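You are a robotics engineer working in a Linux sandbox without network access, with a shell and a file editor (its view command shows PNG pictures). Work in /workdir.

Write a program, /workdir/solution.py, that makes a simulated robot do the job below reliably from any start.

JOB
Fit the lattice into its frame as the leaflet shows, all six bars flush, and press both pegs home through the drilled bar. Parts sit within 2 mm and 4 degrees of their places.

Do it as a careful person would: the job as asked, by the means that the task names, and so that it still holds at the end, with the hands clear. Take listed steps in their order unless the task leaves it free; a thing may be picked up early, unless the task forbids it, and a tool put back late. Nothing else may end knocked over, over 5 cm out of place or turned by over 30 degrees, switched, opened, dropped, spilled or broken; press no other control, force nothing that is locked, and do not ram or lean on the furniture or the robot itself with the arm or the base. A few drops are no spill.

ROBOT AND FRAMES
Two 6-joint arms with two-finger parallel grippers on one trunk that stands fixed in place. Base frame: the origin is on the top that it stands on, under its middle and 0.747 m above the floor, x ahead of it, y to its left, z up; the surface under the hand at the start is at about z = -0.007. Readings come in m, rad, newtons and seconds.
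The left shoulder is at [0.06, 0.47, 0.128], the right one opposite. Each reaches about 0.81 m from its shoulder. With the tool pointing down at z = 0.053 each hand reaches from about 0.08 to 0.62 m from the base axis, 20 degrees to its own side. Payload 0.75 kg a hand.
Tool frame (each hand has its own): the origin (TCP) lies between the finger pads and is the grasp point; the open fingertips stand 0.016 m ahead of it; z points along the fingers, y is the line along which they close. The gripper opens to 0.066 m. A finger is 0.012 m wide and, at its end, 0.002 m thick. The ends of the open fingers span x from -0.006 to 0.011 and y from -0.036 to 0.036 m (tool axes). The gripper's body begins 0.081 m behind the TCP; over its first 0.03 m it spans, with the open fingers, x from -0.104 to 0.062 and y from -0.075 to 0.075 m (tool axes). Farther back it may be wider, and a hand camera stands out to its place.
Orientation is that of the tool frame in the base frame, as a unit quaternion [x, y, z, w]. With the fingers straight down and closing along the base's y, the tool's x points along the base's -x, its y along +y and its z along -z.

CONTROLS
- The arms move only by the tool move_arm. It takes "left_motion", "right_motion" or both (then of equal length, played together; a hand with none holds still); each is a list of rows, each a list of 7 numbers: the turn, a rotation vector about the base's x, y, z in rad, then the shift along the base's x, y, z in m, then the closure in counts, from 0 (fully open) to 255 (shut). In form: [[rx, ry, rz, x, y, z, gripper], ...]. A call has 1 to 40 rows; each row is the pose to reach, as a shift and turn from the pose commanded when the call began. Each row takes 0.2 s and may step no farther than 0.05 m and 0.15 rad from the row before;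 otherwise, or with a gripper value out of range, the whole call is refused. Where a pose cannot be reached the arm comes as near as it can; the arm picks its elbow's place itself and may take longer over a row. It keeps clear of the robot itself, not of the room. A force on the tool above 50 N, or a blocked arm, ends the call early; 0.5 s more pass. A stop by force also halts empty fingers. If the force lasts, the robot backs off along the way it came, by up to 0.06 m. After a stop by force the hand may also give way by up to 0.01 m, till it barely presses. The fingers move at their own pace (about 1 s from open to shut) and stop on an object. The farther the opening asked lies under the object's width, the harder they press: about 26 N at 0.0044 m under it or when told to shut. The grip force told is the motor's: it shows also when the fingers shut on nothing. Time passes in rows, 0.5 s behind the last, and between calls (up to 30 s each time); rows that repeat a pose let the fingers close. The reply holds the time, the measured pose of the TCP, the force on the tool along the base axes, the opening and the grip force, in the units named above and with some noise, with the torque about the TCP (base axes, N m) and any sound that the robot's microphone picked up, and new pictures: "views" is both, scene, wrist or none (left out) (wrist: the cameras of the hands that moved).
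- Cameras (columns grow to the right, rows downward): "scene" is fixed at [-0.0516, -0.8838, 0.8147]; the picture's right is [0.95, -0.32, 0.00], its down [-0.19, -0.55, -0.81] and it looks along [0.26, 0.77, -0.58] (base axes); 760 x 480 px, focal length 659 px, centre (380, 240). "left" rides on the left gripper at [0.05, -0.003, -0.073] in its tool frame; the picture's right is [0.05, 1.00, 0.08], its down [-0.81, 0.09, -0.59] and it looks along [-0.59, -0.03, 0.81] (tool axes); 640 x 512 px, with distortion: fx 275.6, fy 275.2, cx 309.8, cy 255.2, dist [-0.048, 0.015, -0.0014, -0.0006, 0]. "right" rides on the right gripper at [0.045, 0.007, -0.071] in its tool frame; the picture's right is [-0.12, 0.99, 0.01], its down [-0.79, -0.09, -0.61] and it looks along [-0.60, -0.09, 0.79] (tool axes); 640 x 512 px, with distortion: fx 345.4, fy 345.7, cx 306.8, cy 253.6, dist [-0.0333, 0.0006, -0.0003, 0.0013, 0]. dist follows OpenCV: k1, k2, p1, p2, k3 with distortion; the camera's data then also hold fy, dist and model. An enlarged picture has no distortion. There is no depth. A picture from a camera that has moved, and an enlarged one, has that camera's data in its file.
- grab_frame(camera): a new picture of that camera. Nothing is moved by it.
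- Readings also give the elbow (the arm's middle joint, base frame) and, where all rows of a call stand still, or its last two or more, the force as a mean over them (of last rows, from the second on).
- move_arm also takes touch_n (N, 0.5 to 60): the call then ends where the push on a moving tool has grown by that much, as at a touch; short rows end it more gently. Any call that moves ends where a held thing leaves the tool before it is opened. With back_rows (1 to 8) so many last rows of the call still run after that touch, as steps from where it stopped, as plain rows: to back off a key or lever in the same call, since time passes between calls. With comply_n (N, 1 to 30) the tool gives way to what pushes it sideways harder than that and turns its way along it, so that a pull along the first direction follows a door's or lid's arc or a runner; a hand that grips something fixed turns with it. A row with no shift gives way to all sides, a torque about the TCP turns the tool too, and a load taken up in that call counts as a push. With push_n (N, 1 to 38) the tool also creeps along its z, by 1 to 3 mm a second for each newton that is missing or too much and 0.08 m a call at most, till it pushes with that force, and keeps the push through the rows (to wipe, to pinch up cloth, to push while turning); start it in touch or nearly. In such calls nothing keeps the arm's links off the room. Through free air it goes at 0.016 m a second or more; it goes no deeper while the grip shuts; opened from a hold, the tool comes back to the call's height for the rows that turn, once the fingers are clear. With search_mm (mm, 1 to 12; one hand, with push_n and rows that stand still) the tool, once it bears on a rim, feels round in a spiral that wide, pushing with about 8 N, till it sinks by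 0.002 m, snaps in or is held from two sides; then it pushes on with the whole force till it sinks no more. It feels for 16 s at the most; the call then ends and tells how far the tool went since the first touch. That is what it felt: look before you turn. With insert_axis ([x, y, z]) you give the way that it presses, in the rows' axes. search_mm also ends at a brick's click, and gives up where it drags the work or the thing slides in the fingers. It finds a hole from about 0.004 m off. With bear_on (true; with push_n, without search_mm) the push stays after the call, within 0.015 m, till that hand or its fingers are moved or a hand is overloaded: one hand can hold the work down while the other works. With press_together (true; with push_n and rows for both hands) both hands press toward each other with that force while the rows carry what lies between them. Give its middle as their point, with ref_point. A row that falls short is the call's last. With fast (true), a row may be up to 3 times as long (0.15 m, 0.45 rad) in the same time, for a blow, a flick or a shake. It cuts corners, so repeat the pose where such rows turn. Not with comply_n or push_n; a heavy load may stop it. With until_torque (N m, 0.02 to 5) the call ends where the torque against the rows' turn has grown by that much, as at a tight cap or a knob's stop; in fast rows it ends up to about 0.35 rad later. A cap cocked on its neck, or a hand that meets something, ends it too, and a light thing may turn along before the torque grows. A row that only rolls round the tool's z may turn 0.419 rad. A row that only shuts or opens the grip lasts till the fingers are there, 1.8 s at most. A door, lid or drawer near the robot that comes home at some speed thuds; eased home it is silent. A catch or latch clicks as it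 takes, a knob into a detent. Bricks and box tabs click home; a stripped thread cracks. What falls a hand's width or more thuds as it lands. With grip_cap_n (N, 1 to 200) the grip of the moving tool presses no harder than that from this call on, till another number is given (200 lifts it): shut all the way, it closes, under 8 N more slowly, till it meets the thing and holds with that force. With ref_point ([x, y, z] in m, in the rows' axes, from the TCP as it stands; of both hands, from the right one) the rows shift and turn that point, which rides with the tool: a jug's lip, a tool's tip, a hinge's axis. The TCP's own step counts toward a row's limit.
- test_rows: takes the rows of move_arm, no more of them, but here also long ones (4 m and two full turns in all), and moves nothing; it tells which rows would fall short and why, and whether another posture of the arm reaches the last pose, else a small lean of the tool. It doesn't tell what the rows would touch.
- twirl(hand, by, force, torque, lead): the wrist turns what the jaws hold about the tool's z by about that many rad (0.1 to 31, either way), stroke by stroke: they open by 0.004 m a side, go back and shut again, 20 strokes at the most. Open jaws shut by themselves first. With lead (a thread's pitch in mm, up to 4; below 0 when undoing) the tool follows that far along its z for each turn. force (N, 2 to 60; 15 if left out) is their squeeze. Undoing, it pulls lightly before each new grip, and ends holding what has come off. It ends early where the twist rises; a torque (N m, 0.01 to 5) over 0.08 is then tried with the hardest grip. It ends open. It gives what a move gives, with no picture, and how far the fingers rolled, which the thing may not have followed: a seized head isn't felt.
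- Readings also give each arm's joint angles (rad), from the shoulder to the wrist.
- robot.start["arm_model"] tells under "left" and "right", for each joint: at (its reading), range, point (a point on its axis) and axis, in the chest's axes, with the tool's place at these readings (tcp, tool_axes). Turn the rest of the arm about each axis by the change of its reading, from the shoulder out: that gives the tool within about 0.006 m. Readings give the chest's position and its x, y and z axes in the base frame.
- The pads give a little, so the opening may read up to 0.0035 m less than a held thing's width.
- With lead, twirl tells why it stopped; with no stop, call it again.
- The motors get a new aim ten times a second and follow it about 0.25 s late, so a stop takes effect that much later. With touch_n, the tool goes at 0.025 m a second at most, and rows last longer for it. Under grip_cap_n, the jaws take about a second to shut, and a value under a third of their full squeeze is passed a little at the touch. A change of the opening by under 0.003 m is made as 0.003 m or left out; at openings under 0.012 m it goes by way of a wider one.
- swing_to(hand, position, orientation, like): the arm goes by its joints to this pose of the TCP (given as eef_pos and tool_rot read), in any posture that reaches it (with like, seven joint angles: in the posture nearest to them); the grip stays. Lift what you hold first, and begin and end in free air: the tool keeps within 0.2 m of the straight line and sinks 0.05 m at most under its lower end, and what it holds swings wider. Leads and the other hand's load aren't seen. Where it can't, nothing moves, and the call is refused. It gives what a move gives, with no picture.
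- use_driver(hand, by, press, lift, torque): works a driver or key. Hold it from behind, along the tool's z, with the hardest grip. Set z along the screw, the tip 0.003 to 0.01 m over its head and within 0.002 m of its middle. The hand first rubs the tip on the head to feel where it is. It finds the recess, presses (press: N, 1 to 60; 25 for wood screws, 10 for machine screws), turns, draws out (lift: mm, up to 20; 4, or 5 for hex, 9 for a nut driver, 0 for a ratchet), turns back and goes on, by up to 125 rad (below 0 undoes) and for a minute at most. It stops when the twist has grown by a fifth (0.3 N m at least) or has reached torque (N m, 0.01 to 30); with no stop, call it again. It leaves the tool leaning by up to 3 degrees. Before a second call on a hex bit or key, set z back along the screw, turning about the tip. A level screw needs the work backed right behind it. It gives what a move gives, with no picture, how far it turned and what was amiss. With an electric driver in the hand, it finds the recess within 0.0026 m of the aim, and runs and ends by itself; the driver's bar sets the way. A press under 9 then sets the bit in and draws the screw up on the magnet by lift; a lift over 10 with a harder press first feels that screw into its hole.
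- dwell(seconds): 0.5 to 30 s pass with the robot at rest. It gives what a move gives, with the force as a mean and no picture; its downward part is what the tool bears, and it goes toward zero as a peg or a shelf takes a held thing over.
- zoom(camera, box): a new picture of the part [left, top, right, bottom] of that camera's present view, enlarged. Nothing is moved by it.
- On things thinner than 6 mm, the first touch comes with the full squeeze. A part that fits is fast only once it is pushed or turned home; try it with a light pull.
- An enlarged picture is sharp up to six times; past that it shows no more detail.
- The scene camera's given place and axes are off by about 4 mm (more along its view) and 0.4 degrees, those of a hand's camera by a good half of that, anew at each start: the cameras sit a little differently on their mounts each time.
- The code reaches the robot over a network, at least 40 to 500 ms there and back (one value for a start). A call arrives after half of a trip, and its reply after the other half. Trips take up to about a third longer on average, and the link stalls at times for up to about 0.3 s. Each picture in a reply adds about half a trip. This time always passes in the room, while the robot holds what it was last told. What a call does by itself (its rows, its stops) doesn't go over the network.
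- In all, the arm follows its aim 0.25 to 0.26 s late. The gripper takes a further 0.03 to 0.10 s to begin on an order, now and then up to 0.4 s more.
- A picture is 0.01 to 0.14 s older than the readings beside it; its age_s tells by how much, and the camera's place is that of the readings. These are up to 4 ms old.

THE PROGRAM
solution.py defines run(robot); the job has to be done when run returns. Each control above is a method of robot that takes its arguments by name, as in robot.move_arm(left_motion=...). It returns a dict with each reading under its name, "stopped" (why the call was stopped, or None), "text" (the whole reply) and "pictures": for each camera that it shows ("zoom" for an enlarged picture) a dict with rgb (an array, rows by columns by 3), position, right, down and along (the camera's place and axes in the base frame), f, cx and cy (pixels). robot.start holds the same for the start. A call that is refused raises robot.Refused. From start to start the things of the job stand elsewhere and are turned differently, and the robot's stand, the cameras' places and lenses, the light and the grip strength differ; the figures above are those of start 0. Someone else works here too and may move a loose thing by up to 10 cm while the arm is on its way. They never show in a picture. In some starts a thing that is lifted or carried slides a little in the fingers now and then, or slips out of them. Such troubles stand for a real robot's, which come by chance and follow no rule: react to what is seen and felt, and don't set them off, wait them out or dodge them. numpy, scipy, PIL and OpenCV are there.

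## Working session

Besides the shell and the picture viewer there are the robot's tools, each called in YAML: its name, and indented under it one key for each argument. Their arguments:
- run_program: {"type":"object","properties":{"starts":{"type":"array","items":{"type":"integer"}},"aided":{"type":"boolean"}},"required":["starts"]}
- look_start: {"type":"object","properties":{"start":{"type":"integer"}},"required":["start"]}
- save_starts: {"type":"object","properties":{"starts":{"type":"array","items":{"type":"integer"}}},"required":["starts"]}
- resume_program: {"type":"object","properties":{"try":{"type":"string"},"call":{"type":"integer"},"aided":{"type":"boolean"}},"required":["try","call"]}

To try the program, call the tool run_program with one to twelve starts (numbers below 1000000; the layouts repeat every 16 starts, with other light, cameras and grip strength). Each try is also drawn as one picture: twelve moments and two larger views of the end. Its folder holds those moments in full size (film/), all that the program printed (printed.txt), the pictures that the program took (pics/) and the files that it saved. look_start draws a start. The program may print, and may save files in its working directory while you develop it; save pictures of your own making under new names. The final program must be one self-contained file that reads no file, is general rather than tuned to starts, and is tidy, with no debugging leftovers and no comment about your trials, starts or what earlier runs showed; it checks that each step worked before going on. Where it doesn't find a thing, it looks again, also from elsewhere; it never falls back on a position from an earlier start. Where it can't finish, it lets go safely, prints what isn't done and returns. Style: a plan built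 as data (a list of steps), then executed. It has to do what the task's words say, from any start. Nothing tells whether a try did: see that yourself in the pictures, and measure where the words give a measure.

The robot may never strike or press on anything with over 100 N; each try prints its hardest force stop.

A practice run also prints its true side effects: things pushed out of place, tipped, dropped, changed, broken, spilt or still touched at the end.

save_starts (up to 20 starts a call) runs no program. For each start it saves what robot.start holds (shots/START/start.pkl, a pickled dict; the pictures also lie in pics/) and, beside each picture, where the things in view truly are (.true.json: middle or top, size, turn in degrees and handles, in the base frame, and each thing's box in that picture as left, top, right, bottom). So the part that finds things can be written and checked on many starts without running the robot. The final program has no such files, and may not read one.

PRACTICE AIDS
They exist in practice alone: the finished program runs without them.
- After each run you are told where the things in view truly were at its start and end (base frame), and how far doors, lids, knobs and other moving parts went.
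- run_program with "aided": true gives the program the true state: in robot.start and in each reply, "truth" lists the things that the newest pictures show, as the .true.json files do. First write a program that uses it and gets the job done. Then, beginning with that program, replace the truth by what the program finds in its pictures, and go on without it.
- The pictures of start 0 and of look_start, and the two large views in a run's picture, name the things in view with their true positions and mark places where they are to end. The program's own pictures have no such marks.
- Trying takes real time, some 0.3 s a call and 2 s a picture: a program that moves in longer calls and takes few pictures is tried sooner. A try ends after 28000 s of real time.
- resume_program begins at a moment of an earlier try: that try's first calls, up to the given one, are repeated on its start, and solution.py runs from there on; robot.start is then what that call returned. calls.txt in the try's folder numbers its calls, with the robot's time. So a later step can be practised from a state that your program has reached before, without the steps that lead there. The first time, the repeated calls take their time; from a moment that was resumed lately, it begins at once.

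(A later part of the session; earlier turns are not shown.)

View /workdir/v/m.png

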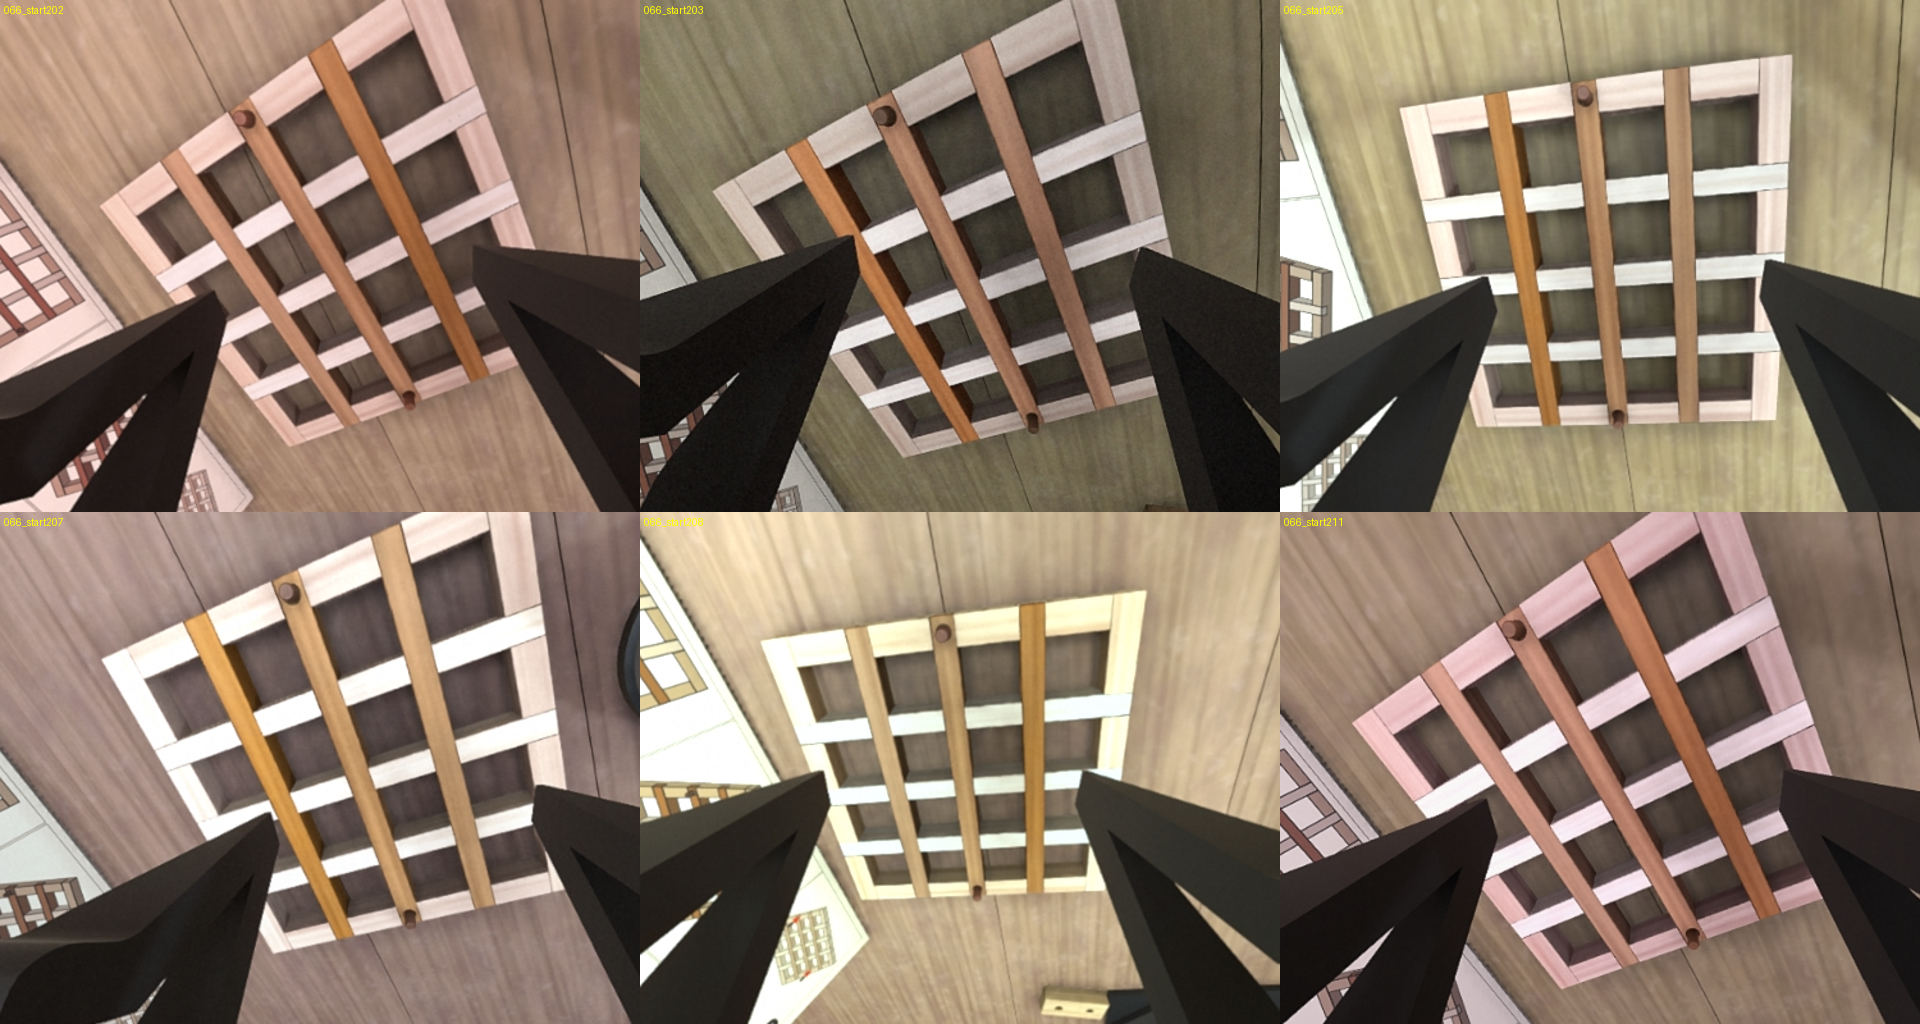

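```bash
cd /workdir && n=$(grep -n "what is where" solution.py | cut -d: -f1); echo $n; sed -n 60,470p solution.py
```

```text
708

def inv(T):
    return pose(T[:3, :3].T, -T[:3, :3].T @ T[:3, 3])


def apply(T, points):
    return np.asarray(points) @ T[:3, :3].T + T[:3, 3]


def shifted(T, shift):
    return pose(T[:3, :3], T[:3, 3] + shift)


def raised(T, dz):
    return shifted(T, [0, 0, dz])


def nudged(T, step):
    """T after a shift step[:3] and a turn step[3:] about its own origin, both in base axes."""
    return pose(turn(step[3:]) @ T[:3, :3], T[:3, 3] + step[:3])


def about(point, vector):
    """The motion that turns about a point."""
    return pose(turn(vector), point - turn(vector) @ point)


def gap(A, B):
    """The step that nudges B to A."""
    return np.r_[A[:3, 3] - B[:3, 3], turn_of(A[:3, :3] @ B[:3, :3].T)]


def yaw_of(T):
    return np.arctan2(-T[0, 1], T[1, 1])


def roll_of(T):
    return np.arctan2(T[2, 1], T[2, 2])


def unrolled(T):
    return T @ pose(turn([-roll_of(T), 0, 0]))


def wrap(angle, period=2 * np.pi):
    return (angle + period / 2) % period - period / 2


def norm(v):
    return np.linalg.norm(v, axis=-1)


def unit(v):
    return v / (norm(v)[..., None] + 1e-12)


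def hand_turn(yaw, lean=0.0):
    """A hand that points down, its camera looking along yaw, its fingers swung that way by lean."""
    return turn([0, 0, yaw]) @ turn([0, -lean, 0]) @ np.diag([-1.0, 1.0, -1.0])


# ---------------------------------------------------------------- seeing

LIGHT = np.array([0.3, 0.35, 0.35])
RED = np.array([1.0, -0.4, -0.6])
WARM = LIGHT + 2 * RED
BROWN = np.array([0.85, -0.5, -0.5])
# Points just inside a dowel's outline, then just outside: along it in half lengths, across and past its ends in radii.
DOWEL_PROBES = np.array([[[(along, side * (1 + out), 0) for along in np.linspace(-0.8, 0.8, 5)]
                          + [(end, 0.4 * side, end * out) for end in (-1, 1)] for side in (-1, 1)]
                         for out in (-0.45, 0.6)])


class View:
    """A picture with its camera model."""

    def __init__(self, picture):
        self.rgb = np.asarray(picture['rgb'])[..., :3].astype(np.float32)
        axes = np.column_stack([picture['right'], picture['down'], picture['along']])
        self.pose = pose(Rotation.from_matrix(axes).as_matrix(), picture['position'])
        self.focal = np.array([picture['f'], picture.get('fy', picture['f'])])
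        self.centre = np.array([picture['cx'], picture['cy']]) - 0.5
        self.dist = np.asarray(picture.get('dist', np.zeros(5)), float)
        self.size = np.array(self.rgb.shape[1::-1])
        self.arm = self.joints = None
        soft = cv2.GaussianBlur(self.rgb, (0, 0), 1.0)
        top = soft.max(2)
        black = (top < 0.36 * np.percentile(top, 75)) & (top - soft.min(2) < 8 + 0.25 * top)
        black = cv2.morphologyEx(black.astype(np.uint8), cv2.MORPH_OPEN, np.ones((7, 7)))
        self.robot_mask = black.astype(np.float32)

    def mask(self, corners, covered):
        """Notes whether the robot covers what lies within these corners."""
        outline = np.linspace(corners, np.roll(corners, -1, 0), 8, axis=1).reshape(-1, 3)
        cv2.fillPoly(self.robot_mask, [self.project(outline).astype(np.int32)], int(covered))

    def project(self, points):
        local = apply(inv(self.pose), points)
        depth = np.maximum(local[..., 2], 1e-3)
        x, y = local[..., 0] / depth, local[..., 1] / depth
        k1, k2, p1, p2, k3 = self.dist
        r = np.minimum(x * x + y * y, 3.0)
        near = r < 3.0
        u = x * k + near * (2 * p1 * x * y + p2 * (r + 2 * x * x))
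        v = y * k + near * (2 * p2 * x * y + p1 * (r + 2 * y * y))
        return np.stack([u, v], -1) * self.focal + self.centre

    def sample(self, uv, image=None):
        image = self.rgb if image is None else image
        where = uv.reshape(len(uv), -1, 2).astype(np.float32)
        values = cv2.remap(image, where, None, cv2.INTER_LINEAR, borderMode=cv2.BORDER_REPLICATE)
        return values.reshape(uv.shape[:-1] + image.shape[2:])

    def shows(self, uv):
        """Which pixels lie in the picture and are not covered by the robot."""
        return ((uv > 2) & (uv < self.size - 3)).all(-1) & (self.sample(uv, self.robot_mask) < 0.3)


class Timber:
    """A box with box-shaped cuts and round holes. Its top stands out from its surroundings by the tint."""

    def __init__(self, size, cuts, holes, tint):
        self.half, self.tint = np.array(size) / 2, tint
        cuts = np.clip(np.reshape(cuts, (-1, 2, 3)), -self.half, self.half)
        ticks = [np.unique(np.r_[-h, h, cuts[..., a].ravel()].round(9)) for a, h in enumerate(self.half)]
        middles = np.stack(np.meshgrid(*[(t[1:] + t[:-1]) / 2 for t in ticks], indexing='ij'), -1)
        solid = np.ones(middles.shape[:3], bool)
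        for low, high in cuts:
            solid &= ~((middles > low) & (middles < high)).all(-1)
        self.boxes = np.array([[[ticks[a][cell[a] + e] for a in range(3)] for e in (0, 1)]
                               for cell in np.argwhere(solid)])
        self.tops = self.boxes[self.boxes[:, 1, 2] > self.half[2] - 1e-6]
        self.top_points = self.tops.mean(1) * [1, 1, 0] + [0, 0, self.half[2]]
        rows, axis = [], np.eye(3)
        for a, b, c in ((0, 1, 2), (1, 2, 0), (2, 0, 1)):
            cells = np.pad(solid, 1).transpose(a, b, c)
            for i, j, k in np.ndindex(len(ticks[a]) - 1, len(ticks[b]), len(ticks[c])):
                around = cells[i + 1, j:j + 2, k:k + 2]
                if around.sum() != 1:
                    continue
                out_b, out_c = 1 - 2 * np.argwhere(around)[0]
                low, high = ticks[a][i:i + 2]
                count = max(14 if a == 1 and abs(ticks[0][k]) == ticks[0][-1] else 1, round((high - low) / 0.003))
                for s in low + (np.arange(count) + 0.5) * (high - low) / count:
                    point = s * axis[a] + ticks[b][j] * axis[b] + ticks[c][k] * axis[c]
                    rows.append([point, axis[a], out_b * axis[b], out_c * axis[c]])
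        for (x, radius), angle in itertools.product(holes, np.arange(14) * np.pi / 7):
            outward, along, up = turn([0, 0, angle])
            rows.append([radius * outward + [x, 0, self.half[2]], along, up, -outward])
        self.rim = np.array(rows).transpose(1, 0, 2)

    def distance(self, T, points):
        """How far the nearest of the points keeps from this piece."""
        points = apply(inv(T), points)[:, None]
        return np.maximum(self.boxes[:, 0] - points, points - self.boxes[:, 1]).max(-1).min()

    def hides(self, T, view, points):
        """Which of the points this piece covers in the view."""
        points = apply(inv(T), points)
        ray = apply(inv(T), view.pose[:3, 3]) - points
        scale = norm(ray)[:, None] / np.where(np.abs(ray) < 1e-9, 1e-9, ray)
        enter, leave = 0.0003, norm(ray)[:, None]
        for a in range(3):
            t0, t1 = [(self.boxes[None, :, e, a] - points[:, a, None]) * scale[:, a, None] for e in (0, 1)]
            enter, leave = np.maximum(enter, np.minimum(t0, t1)), np.minimum(leave, np.maximum(t0, t1))
        return (leave > enter).any(1)

    def edges(self, T, view):
        """Edge points that face the camera, each with its direction, its inner side and its tint."""
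        points, along, one, two = self.rim @ T[:3, :3].T
        points = points + T[:3, 3]
        ray = unit(view.pose[:3, 3] - points)
        a, b = (ray * one).sum(1), (ray * two).sum(1)
        swap = (b + 2 * (two[:, 2] > 0.7) * (b > 0) > a + 2 * (one[:, 2] > 0.7) * (a > 0))[:, None]
        face, inward = np.where(swap, two, one), -np.where(swap, one, two)
        top = face[:, 2] > 0.7
        keep = (np.maximum(a, b) > 0.12) & (inward[:, 2] < 0.7) & ~self.hides(T, view, points)
        return points[keep], along[keep], inward[keep], np.outer(top[keep], self.tint)


class Dowel:
    """A dark cylinder along its z axis."""

    def __init__(self, radius, length):
        self.half = np.array([radius, radius, length / 2])

    def edges(self, T, view):
        radius, _, half = self.half
        eye = apply(inv(T), view.pose[:3, 3])
        rows = [[[0, s * radius, z], [0, 0, 1], [0, -s, 0]]
                for s in (-1, 1) for z in np.linspace(-0.85, 0.85, 14) * half]
        for end, a in itertools.product((-1, 1), np.linspace(-1, 1, 14)):
            x, y = np.cos(a) * np.sign(half - end * eye[2]), np.sin(a)
            rows.append([[radius * x, radius * y, end * (half - 0.0004)], [-y, x, 0], [0, 0, -end]])
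        facing = T @ flat(0, 0, 0, np.arctan2(eye[1], eye[0]))
        points, along, inward = np.array(rows).transpose(1, 0, 2) @ facing[:3, :3].T
        return points + T[:3, 3], along, inward, np.tile(-LIGHT, (len(points), 1))

    def contrast(self, middles, axes, views):
        """For each middle and axis, how steadily a dowel there looks browner than what lies beside and beyond it."""
        radius, _, half = self.half
        total, weights = 0, 0.3
        for view in views:
            rays = unit(view.pose[:3, 3] - middles)
            across = unit(np.cross(axes, rays))
            beyond = radius * np.cross(rays, across)
            along = half * axes + beyond * np.abs((axes * rays).sum(1, keepdims=True))
            basis = np.stack([along, radius * across, beyond], 1)
            uv = view.project(middles[:, None, None, None] + DOWEL_PROBES @ basis[:, None, None])
            inner, outer = np.moveaxis(np.log(view.sample(uv) + 12) @ BROWN, 1, 0)
            weight = view.shows(uv).mean((1, 2, 3)) > 0.4
            total, weights = total + weight * np.tanh((inner - outer).min(1) / 0.06).mean(1), weights + weight
        return total / weights

    def search(self, point, views):
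        """Where a dowel shows best, lying any way near this point: (contrast, pose)."""
        random = np.random.default_rng(0)
        middles, axes = random.normal(point, 0.004, (1500, 3)), unit(random.normal(size=(1500, 3)))
        for scatter in (0.002, 0.0015, 0.001, 0.0006, 0):
            contrast = self.contrast(middles, axes, views)
            best = np.repeat(np.argsort(-contrast)[:10], 40)
            middles = random.normal(middles[best], scatter)
            axes = unit(random.normal(axes[best], scatter / self.half[2]))
        x, y, z = axes[0] * np.sign(axes[0, 2])
        return contrast.max(), pose(turn([0, 0, np.arctan2(y, x)]) @ turn([0, np.arccos(z), 0]), middles[0])


def make_shape(kind, side):
    """The model of one kind of part, for a frame of this side."""
    top, half = HEIGHT / 2, NOTCH / 2
    lines = (-SPACING, 0, SPACING)
    from_above = [[(x - half, -1, top - UPPER_CUT), (x + half, 1, 1)] for x in lines]
    from_below = [[(x - half, -1, -1), (x + half, 1, LOWER_CUT - top)] for x in lines]
    laps = [[(x - LAP, -1, -1), (x + LAP, 1, LOWER_CUT - top)] for x in (-0.5, 0.5)]
    if kind == 'peg':
        return Dowel(PEG_RADIUS * side, PEG_LENGTH * side)
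    if kind == 'frame':
        window = [[(RAIL - 0.5, RAIL - 0.5, -1), (0.5 - RAIL, 0.5 - RAIL, 1)]]
        size, cuts = (1, 1, HEIGHT), window + from_above + np.array(from_above)[..., [1, 0, 2]].tolist()
    elif kind == 'block':
        size, cuts = BLOCK, []
    else:
        size, cuts = (1, WIDTH, HEIGHT), laps + (from_above if 'pale' in kind else from_below)
    if kind.startswith(TOPPLED):
        size, cuts = [np.array(x)[..., [0, 2, 1]] for x in (size, cuts)]
    if kind.startswith(UPTURNED):
        cuts = np.sort(np.array(cuts) * [1, 1, -1], axis=1)
    holes = [(x, HOLE_RADIUS) for x in (-HOLE_AT, HOLE_AT) if kind == 'drilled']
    tint = LIGHT if kind == 'frame' or 'pale' in kind else WARM
    return Timber(*[np.array(x) * side for x in (size, cuts, holes)], tint)


Fit = namedtuple('Fit', 'pose support count cov')


def edge_hits(view, uv, tangent, normal, tint, reach):
    """The three strongest colour steps across each edge point: offsets in pixels, and strengths."""
    step = 0.5 if reach < 8 else 1.0
    s = np.arange(-np.ceil(reach) - 2, np.ceil(reach) + 2.01, step)
    line = uv[:, None] + s[:, None] * normal[:, None]
    profile = view.sample(line[:, :, None] + np.linspace(-1, 1, 5)[:, None] * tangent[:, None, None]).mean(2)
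    x = np.arange(-2, 2.01, step)
    kernel = x * np.exp(-x * x)
    slope = cv2.filter2D(profile, -1, kernel[None] / (kernel @ x), borderType=cv2.BORDER_REPLICATE)
    size = np.sqrt((slope * slope).mean(2) + 2 * slope.var(2))
    fitting = ((slope / (profile + 12) * tint[:, None]).sum(2) >= 0) & view.shows(line + 2 * normal[:, None])
    a, b, c = size[:, :-2], size[:, 1:-1], size[:, 2:]
    peaks = np.where((b > a) & (b >= c) & (b > 2.5) & (np.abs(s[1:-1]) <= reach) & fitting[:, 1:-1], b, 0)
    offsets = s[1:-1] + step * 0.5 * (a - c) / np.minimum(a - 2 * b + c, -1e-6)
    best = np.argsort(-peaks, 1)[:, :3]
    strength = np.take_along_axis(peaks, best, 1)
    strength *= strength > 0.25 * strength[:, :1]
    return np.where(strength > 0, np.take_along_axis(offsets, best, 1), 0), strength


def edge_evidence(shape, T, view, others, reach, tinted):
    """For each edge point in view: its motion with the pose, nearby hits, and its search range."""
    points, along, inward, tint = shape.edges(T, view)
    uv = view.project(points)
    keep = ((uv > 2) & (uv < view.size - 3)).all(1)
    for other, place in others:
        keep &= ~other.hides(place, view, points + 0.0004 * (unit(view.pose[:3, 3] - points) - inward) - [0, 0, 0.0008])
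    if keep.sum() < 3:
        return None
    points, along, inward, tint, uv = [x[keep] for x in (points, along, inward, tint, uv)]
    tangent = view.project(points + 0.0009 * along) - uv
    normal = unit(tangent[:, ::-1] * [1, -1])
    normal *= np.sign(((view.project(points + 0.001 * inward) - uv) * normal).sum(1) + 1e-9)[:, None]
    motion = np.stack([((view.project(points + 1e-5 * e) - uv) * normal).sum(1) / 1e-5 for e in np.eye(3)], 1)
    ranges = np.maximum(reach * norm(motion), 1.8)
    offsets, strength = edge_hits(view, uv, tangent, normal, tint * tinted, np.percentile(ranges, 80))
    motion = np.c_[motion, np.cross(points - T[:3, 3], motion)]
    return motion, offsets, strength / (strength + 6), ranges, view.shows(uv + 2 * normal)


def fit(shape, T, views, spread, others=(), reach=0.004, tinted=True):
    """Lays the shape's edges onto the pictures' edges.

    spread is how far the pose may be off, in the shape's own axes; others are the (shape, pose)
    pairs that may cover it. The support is the share of its visible edge points that were found.
    """
    first, axes = T, np.kron(np.eye(2), T[:3, :3])
    prior = axes @ np.diag(np.asarray(spread, float) ** -2) @ axes.T
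    for width in [w for w in (0.008, 0.008, 0.006, 0.004, 0.003, 0.002, 0.001, 0.001) if w <= reach]:
        evidence = [e for e in (edge_evidence(shape, T, view, others, width, tinted) for view in views) if e]
        if not evidence:
            return Fit(T, 0.0, 0, np.linalg.inv(prior))
        motion, offsets, trust, ranges, shown = [np.concatenate(x) for x in zip(*evidence)]
        step, pull, index = np.zeros(6), prior @ gap(first, T), np.arange(len(motion))
        for share in (0.6, 0.5, 0.4, 0.3, 0.3, 0.3):
            sigma = share * ranges
            likely = trust * np.exp(-0.5 * ((offsets - (motion @ step)[:, None]) / sigma[:, None]) ** 2)
            weight = likely.max(1) / (2 * sigma) ** 2
            information = motion.T @ (motion * weight[:, None]) + prior
            step = np.linalg.solve(information, motion.T @ (weight * offsets[index, likely.argmax(1)]) + pull)
        T = nudged(T, step)
    found = likely.max(1) > 0.1
    return Fit(T, found.sum() / max((shown | found).sum(), 8), found.sum(), np.linalg.inv(information))


def merit(found):
    return found.support * min(1, found.count / 30)


def lengthwise(T, span):
    """Poses along T's length, up to span either way, the nearest first."""
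    return [T @ flat(x, 0, 0) for x in sorted(np.arange(-span, span + 0.001, 0.005).round(3), key=abs)]


def fit_along(shape, T, views, spread, others=(), span=0.025):
    """The best of several fits along the shape's length, where its long edges give no hold."""
    T = fit(shape, T, views, spread, others, reach=0.006).pose
    return max((fit(shape, S, views, spread, others, reach=0.003) for S in lengthwise(T, span)), key=merit)


def darkness(views, point, radius, cover=None):
    """How much darker a spot on a level face is than the wood round it: near 1 for a hole."""
    ring = np.array([[np.cos(a), np.sin(a), 0] for a in np.arange(8) * np.pi / 4]) * radius
    values = []
    for view in views:
        uv = view.project(point + np.array([0.4 * ring, 1.6 * ring]))
        steep = unit(view.pose[:3, 3] - point)[2] > 0.75
        if steep and view.shows(uv[1]).all() and not (cover and cover[0].hides(cover[1], view, point[None])[0]):
            inner, outer = np.median(view.sample(uv)[..., 0], axis=1)
            values.append(1 - inner / max(inner, outer, 1))
    return np.mean(values) if values else 0.0


def brownness(points, views):
    """How red and dark these points look."""
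    pixels = [(view, view.project(points)) for view in views]
    colours = np.concatenate([view.sample(uv)[view.shows(uv)] for view, uv in pixels])
    return np.median(np.log(colours + 12) @ BROWN) if len(colours) else -np.inf


class Chart:
    """Pictures laid onto a level plane, as if seen from straight above."""
    CELL = 0.002

    def __init__(self, views, z, low, high):
        self.z, self.low, self.layers = z, low, []
        x, y = [np.arange(a, b, self.CELL) for a, b in zip(low, high)]
        grid = np.stack(np.broadcast_arrays(x[None], y[:, None], z), -1)
        for view in views:
            uv = view.project(grid)
            shown = cv2.erode(view.shows(uv).astype(np.uint8), np.ones((5, 5)))
            weight = shown * unit(view.pose[:3, 3] - grid)[..., 2] ** 8
            self.layers.append((cv2.GaussianBlur(np.log(view.sample(uv) + 12), (0, 0), 0.9), weight))

    def inflow(self, tint):
        """Summed over a patch, this tells how steadily the tint grows across the patch's outline."""
        total = 0
        for colour, weight in self.layers:
            dy, dx = np.gradient(colour @ tint)
            size = np.hypot(dx, dy) + 0.04
            total = total - weight * (np.gradient(dx / size, axis=1) + np.gradient(dy / size, axis=0))
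        return (total / (0.02 + sum(weight for _, weight in self.layers))).astype(np.float32)

    def spots(self, tint, count):
        """The middles of the small patches that stand out most by the tint."""
        score = cv2.GaussianBlur(self.inflow(tint), (0, 0), 1.2)
        score *= score == cv2.dilate(score, np.ones((3, 3)))
        rows, columns = np.unravel_index(np.argsort(-score, axis=None)[:count], score.shape)
        return np.c_[columns, rows, np.zeros(count)] * self.CELL + [*self.low, self.z]

    def matches(self, shape, count, span=180):
        """The (score, pose) pairs where the outline of the shape's top fits best."""
        r = int(norm(shape.half[:2]) / self.CELL) + 2
        stencil = np.zeros((8 * r + 1, 8 * r + 1), np.float32)
        for (x0, y0, _), (x1, y1, _) in np.round(shape.tops / self.CELL * 4 + 4 * r + 0.5).astype(int):
            stencil[y0:y1, x0:x1] = 1
        outline = sum(np.abs(np.diff(stencil, axis=a)).sum() for a in (0, 1)) / 4
        stencil, inflow = cv2.blur(stencil, (5, 5)) / outline, self.inflow(shape.tint)
        best, yaws = np.full_like(inflow, -1), np.zeros_like(inflow)
        for degrees in range(-span // 2, span // 2, 2):
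            warp = cv2.getRotationMatrix2D((4 * r, 4 * r), -degrees, 0.25) - [0, 0, 3 * r]
            kernel = cv2.warpAffine(stencil, warp, (2 * r + 1, 2 * r + 1))
            score = cv2.filter2D(inflow, -1, kernel, borderType=cv2.BORDER_CONSTANT)
            yaws[score > best] = np.radians(degrees)
            best = np.maximum(best, score)
        rows, columns = np.indices(best.shape) * self.CELL
        places, found = columns + self.low[0] + 1j * (rows + self.low[1]), []
        for _ in range(count):
            j = np.unravel_index(best.argmax(), best.shape)
            found.append((best[j], flat(places[j].real, places[j].imag, self.z - shape.half[2], yaws[j])))
            away = (places - places[j]) * np.exp(-1j * yaws[j])
            best[(np.abs(away.real) < shape.half[0]) & (np.abs(away.imag) < 1.5 * shape.half[1])] = -1
        return found
```

```bash
cd /workdir && n=$(grep -n "what is where" solution.py | cut -d: -f1); sed -n 471,${n}p solution.py
```

```text
# ---------------------------------------------------------------- the arms

JOINTS = [0, 1, 3, 4, 5, 6]
SAG = np.array([0, 0.014, 0.02, 0, -0.004, 0])  # where the soft joints rest, against their command
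DRAG = np.array([0.004, 0.003, 0.008, 0.0015, 0.002, 0.003])  # how far friction holds them back
DRAG_BY_REACH = np.array([0, 0.03, 0, 0, 0, 0])
STIFFNESS = np.array([170, 170, 160, 80, 80, 80])  # N m per rad
FULL_OPENING, HAND_LENGTH, SHUT_FINGERTIP = 0.066, 0.2, 0.0185
FINGER = np.array([(0.004, y, z) for y, z in (
    (0.002, 0.018), (0.006, 0.018), (0.036, -0.017), (0.062, -0.02), (0.062, -0.062), (0.004, -0.062))])
BETWEEN_FINGERS = np.array([(0.004, -1, -0.062), (0.004, 1, -0.062), (0.004, 1, 0.06), (0.004, -1, 0.06)])
EASY_REACH, FULL_REACH = 0.52, 0.597  # from the shoulder to the wrist


class Arm:
    """One arm: its calibrated kinematics, and moves that allow for its sag and friction."""

    def __init__(self, robot, name):
        self.robot, self.name, self.sign = robot, name, 1 if name == 'left' else -1
        start = robot.start
        model, chest = start['arm_model'][name], np.array(start['chest position'])
        self.rest, self.range, points, axes = [np.array(model[key], float)[JOINTS]
                                               for key in ('at', 'range', 'point', 'axis')]
        self.points, self.axes = points + chest, unit(axes)
        self.shoulder = self.points[1]
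        self.tip = pose(Rotation.from_matrix(np.transpose(model['tool_axes'])).as_matrix(), model['tcp'] + chest)
        self.bias, self.mount, self.sag = np.zeros(6), np.zeros(6), SAG.copy()
        self.lens = inv(self.read_pose(start)) @ View(start['pictures'][name]).pose
        self.jaws, self.heard_snap = FULL_OPENING, False
        self.note(start)
        self.command = self.forward(self.joints - SAG)[0]

    def read_pose(self, reply):
        return pose(Rotation.from_quat(reply[self.name + '_tool_rot']).as_matrix(), reply[self.name + '_eef_pos'])

    def note(self, reply):
        """Takes in the readings of a reply, and its picture if it has one."""
        picture = reply.get('pictures', {}).get(self.name)
        self.view = View(picture) if picture else None
        read = self.view.pose @ inv(self.lens) if picture else self.read_pose(reply)
        self.joints = self.inverse(read, np.array(reply[self.name + '_joint angles'])[JOINTS])
        self.opening, self.force = reply[self.name + '_opening'], np.array(reply[self.name + '_ft_force'])
        self.heard_snap |= 'snap' in str(reply.get('heard'))
        if picture:
            half = self.opening / 2
            self.view.mask(apply(read, BETWEEN_FINGERS * [1, half + 0.002, 1]), False)
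            for side in (-1, 1):
                self.view.mask(apply(read, (FINGER + [0, half, 0]) * [1, side, 1]), True)
            self.view.arm, self.view.joints, self.view.pose = self, self.joints, self.camera(self.joints)[0]

    @property
    def tool(self):
        return self.forward(self.joints + self.bias)[0]

    def forward(self, joints):
        """The tool's pose at these joint angles, and how it moves with each."""
        R, t, axes, points = np.eye(3), np.zeros(3), [], []
        for axis, point, angle in zip(self.axes, self.points, joints - self.rest):
            axes.append(R @ axis)
            points.append(R @ point + t)
            R = R @ turn(axis * angle)
            t = points[-1] - R @ point
        T = pose(R, t) @ self.tip
        return T, np.hstack([np.cross(axes, T[:3, 3] - points), axes]).T

    def camera(self, joints):
        """The camera's true pose at these readings, and how it moves with bias and mount."""
        T, motion = self.forward(joints + self.bias)
        C = T @ nudged(self.lens, self.mount)
        motion[:3] += np.cross(motion[3:].T, C[:3, 3] - T[:3, 3]).T
        return C, np.hstack([motion, np.kron(np.eye(2), T[:3, :3])])

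    def wrist(self, T):
        """From the shoulder to the wrist."""
        return T[:3, 3] - HAND_LENGTH * T[:3, 2] - self.shoulder

    def bearings(self, T):
        """The way the arm points, and how far the hand is twisted against that."""
        x, y, _ = self.wrist(T)
        return np.arctan2(y, x), wrap(yaw_of(T) - np.arctan2(y, x))

    def inverse(self, T, joints=None):
        if joints is None:
            wrist = self.wrist(T)
            bearing, twist = self.bearings(T)
            bend = np.arccos(min(norm(wrist) / (FULL_REACH + 0.009), 0.98))
            slope, dip = np.arccos(unit(wrist)[2]), np.arctan2(T[:2, 2] @ unit(wrist[:2]), -T[2, 2])
            joints = np.array([-self.sign * bearing, slope - bend - 0.2, 2 * bend + 0.2, 0,
                               max(np.pi - dip - slope - bend, 0.4), self.sign * twist])
        for _ in range(25):
            reached, motion = self.forward(joints)
            step = np.linalg.solve(motion.T @ motion + 1e-6 * np.eye(6), motion.T @ gap(T, reached))
            joints = joints + step * 0.3 / max(np.abs(step).max(), 0.3)
            joints[2] = max(joints[2], 0.25)
            if np.abs(step).max() < 1e-3:
                break
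        return joints

    def strain(self, T):
        """How awkward a pose is for this arm; infinite where it is out of reach."""
        reach = norm(self.wrist(T))
        if reach > FULL_REACH or norm(self.wrist(T)[:2]) < 0.105:
            return np.inf
        joints = self.inverse(T)
        if joints[4] < 0.3 or (joints < self.range[:, 0] + 0.12).any() or (joints > self.range[:, 1] - 0.12).any():
            return np.inf
        return (max(0, reach - EASY_REACH) / 0.06) ** 3 + (joints[5] / 3) ** 2 + 4 * max(0, 0.8 - joints[4]) ** 2

    def cramp(self, T):
        """How far a pose winds the forearm up, or folds the hand against the upper arm; 1 is too far."""
        _, _, elbow, roll, _, _ = self.inverse(T)
        return abs(roll) / (1.3 if elbow < 2.6 else 0.6)

    def within_reach(self, T):
        """The pose, drawn toward the shoulder if need be, so that the elbow never straightens."""
        return shifted(T, unit(self.wrist(T)) * min(0, FULL_REACH + 0.003 - norm(self.wrist(T))))

    def line(self, A, B, step):
        """Poses on the straight way from A to B, the hand twisting the way that the wrist allows."""
        a, b = sum(self.bearings(A)), sum(self.bearings(B))
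        lean = turn([0, 0, -a]) @ A[:3, :3]
        tilt = turn_of(turn([0, 0, -b]) @ B[:3, :3] @ lean.T)
        shift = B[:3, 3] - A[:3, 3]
        count = int(max(norm(shift), np.hypot(b - a, norm(tilt)) / 3.5) / step) + 1
        return [pose(turn([0, 0, a + (b - a) * s]) @ turn(tilt * s) @ lean, A[:3, 3] + shift * s)
                for s in np.arange(1, count + 1) / count]

    def play(self, commands, **options):
        """Sends commanded poses as rows, split so as to keep within the limits of a row and a call."""
        commands = list(commands)
        closure = float(np.clip(255 * (1 - self.jaws / FULL_OPENING), 0, 255))
        while commands:
            rows, last = [], self.command
            while commands and len(rows) < 40 and norm(gap(last, self.command)[3:]) < 2.8:
                step = gap(commands[0], last)
                parts = np.ceil(max(norm(step[:3]) / 0.048, norm(step[3:]) / 0.13))
                last = nudged(last, step / parts) if parts > 1 else commands.pop(0)
                rows.append(np.roll(gap(last, self.command), 3).tolist() + [closure])
            reply = self.robot.move_arm(**{self.name + '_motion': rows}, **({} if commands else options))
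            self.command = last
            self.note(reply)
            if reply['stopped']:
                self.give_up(reply['stopped'])

    def give_up(self, why):
        """Drops the commanded pose, as the robot does after a stop."""
        self.sag, self.command = SAG.copy(), self.forward(self.joints - SAG)[0]
        raise Trouble(f'the {self.name} arm stopped: {why}')

    def go(self, *goals, step=0.03, touching=False, push=0, look=False):
        """Moves through true tool poses, then presses down with up to push newtons.

        In free air it learns the joints' sag from where they end.
        """
        joints = self.joints + self.bias
        drag = DRAG + DRAG_BY_REACH * max(0, norm((goals[-1][:3, 3] - self.shoulder)[:2]) - 0.24)
        lead = np.clip((self.inverse(self.command, self.joints) - self.joints + self.sag) / drag, -1, 1)
        gain = 1 if norm(gap(goals[-1], self.tool)[:3]) > 0.012 else 0.6
        travel, commands = np.zeros(6), []
        for A, B in zip((self.tool,) + goals, goals):
            for T in self.line(A, B, step):
                change = self.inverse(self.within_reach(T), joints) - joints
                joints = joints + change
                lead, travel = np.clip(lead + change / 0.001, -1, 1), np.clip(travel + change / 0.005, -1, 1)
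                aim = np.clip(joints - self.bias - self.sag + drag * lead, *(self.range + [0.03, -0.03]).T)
                commands.append(self.forward(aim)[0])
        give = -self.forward(joints)[1][2] / STIFFNESS
        commands += [self.forward(aim + give * force)[0] for force in np.arange(push, 0, -1.5)[::-1]]
        self.play(commands + commands[-1:] * (2 * look), **({'views': 'wrist'} if look else {}))
        if not (touching or push or self.force[2] > 14):
            lag = self.joints - aim
            sag = np.where(np.abs(travel) > 0.99, lag + drag * travel, np.clip(self.sag, lag - drag, lag + drag))
            self.sag = self.sag + gain * (sag - self.sag)
            if np.abs(self.sag - SAG).max() > 0.15:
                self.give_up('it fell far short of its goal')
        return self.view

    def bear_down(self, force):
        """Presses down by this many newtons more."""
        aim, give = self.inverse(self.command, self.joints), -self.forward(self.joints)[1][2] / STIFFNESS
        self.play([self.forward(aim + give * force * share)[0] for share in (0.25, 0.5, 0.75, 1)])

    def press(self, force, done):
        """Bears down harder and harder, up to this force, till done() is true or the arm stops."""
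        with contextlib.suppress(Trouble):
            for _ in range(force // 3 + 2):
                if done() or self.force[2] > force:
                    break
                self.bear_down(3)

    def steer(self, goal, point):
        """The goal, tilted about a point so that the fine wrist joints make the sideways correction."""
        error = (self.wrist(self.tool) - self.wrist(goal)) * [1, 1, 0]
        lever = self.wrist(goal) + self.shoulder - point
        tilt = np.clip(np.cross([0, 0, 1], error) / lever[2], -0.025, 0.025)
        return about(point, tilt) @ goal

    def grip(self, opening):
        self.jaws = opening
        self.play([self.command] * 2)

    def holds(self):
        """Whether something keeps the fingers from shutting."""
        self.play([self.command] * 4)
        return self.jaws == 0 and self.opening > 0.003


def calibrate(arms, sightings, frame, side):
    """Finds the joints' and cameras' offsets, with the frame's pose and side, from sightings of it.

    A sighting holds a view, the frame's pose in that camera for a side of 1, and its covariance.
    """
    spread = np.r_[np.tile([0.03] * 6 + [0.003] * 3 + [0.004] * 3, 2), np.ones(5)]
    wobble = np.diag([0.0005 ** 2] * 3 + [0.002 ** 2] * 3)
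    for _ in range(5):
        offsets = np.concatenate([np.r_[arm.bias, arm.mount] for arm in arms] + [np.zeros(5)])
        information, pull = np.diag(spread ** -2), -offsets / spread ** 2
        for view, seen, cov in sightings:
            camera, camera_motion = view.arm.camera(view.joints)
            T = camera @ pose(seen[:3, :3], seen[:3, 3] * side)
            ray, lever, motion = T[:3, 3] - camera[:3, 3], np.eye(6), np.zeros((6, 29))
            lever[:3, 3:] = np.cross(np.eye(3), ray).T
            first = 12 * arms.index(view.arm)
            motion[:, first:first + 12] = lever @ camera_motion
            motion[[0, 1, 2, 5], [24, 25, 26, 27]] = -1
            motion[:3, 28] = ray
            error, weight = gap(T, frame), np.linalg.inv(cov + lever @ wobble @ lever.T)
            weight /= 1 + error @ weight @ error / 20
            information += motion.T @ weight @ motion
            pull -= motion.T @ weight @ error
        step = np.linalg.solve(information, pull)
        for arm, part in zip(arms, step[:24].reshape(2, 2, 6)):
            arm.bias, arm.mount = arm.bias + part[0], arm.mount + part[1]
        frame, side = nudged(frame, np.r_[step[24:27], 0, 0, step[27]]), side * (1 + step[28])
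    return frame, side


# ---------------------------------------------------------------- what is where
```

```bash
cd /workdir && python3 - <<'EOF'
import ast,collections,re
src=open('solution.py').read(); t=ast.parse(src)
names=collections.Counter(re.findall(r'[A-Za-z_][A-Za-z_0-9]*',src))
for n in ast.walk(t):
    if isinstance(n,(ast.FunctionDef,ast.ClassDef)) and names[n.name]<2: print('unused def',n.name)
for n in t.body:
    if isinstance(n,ast.Assign):
        for x in ast.walk(n.targets[0]):
            if isinstance(x,ast.Name) and names[x.id]<2: print('unused const',x.id)
for f in ast.walk(t):
    if isinstance(f,ast.FunctionDef):
        st={x.id for x in ast.walk(f) if isinstance(x,ast.Name) and isinstance(x.ctx,ast.Store)}|{a.arg for a in f.args.args}
        ld={x.id for x in ast.walk(f) if isinstance(x,ast.Name) and isinstance(x.ctx,ast.Load)}
        u=st-ld-{'_','self'}
        if u: print('unused local',f.name,u)
EOF
```

```text
unused def run
```

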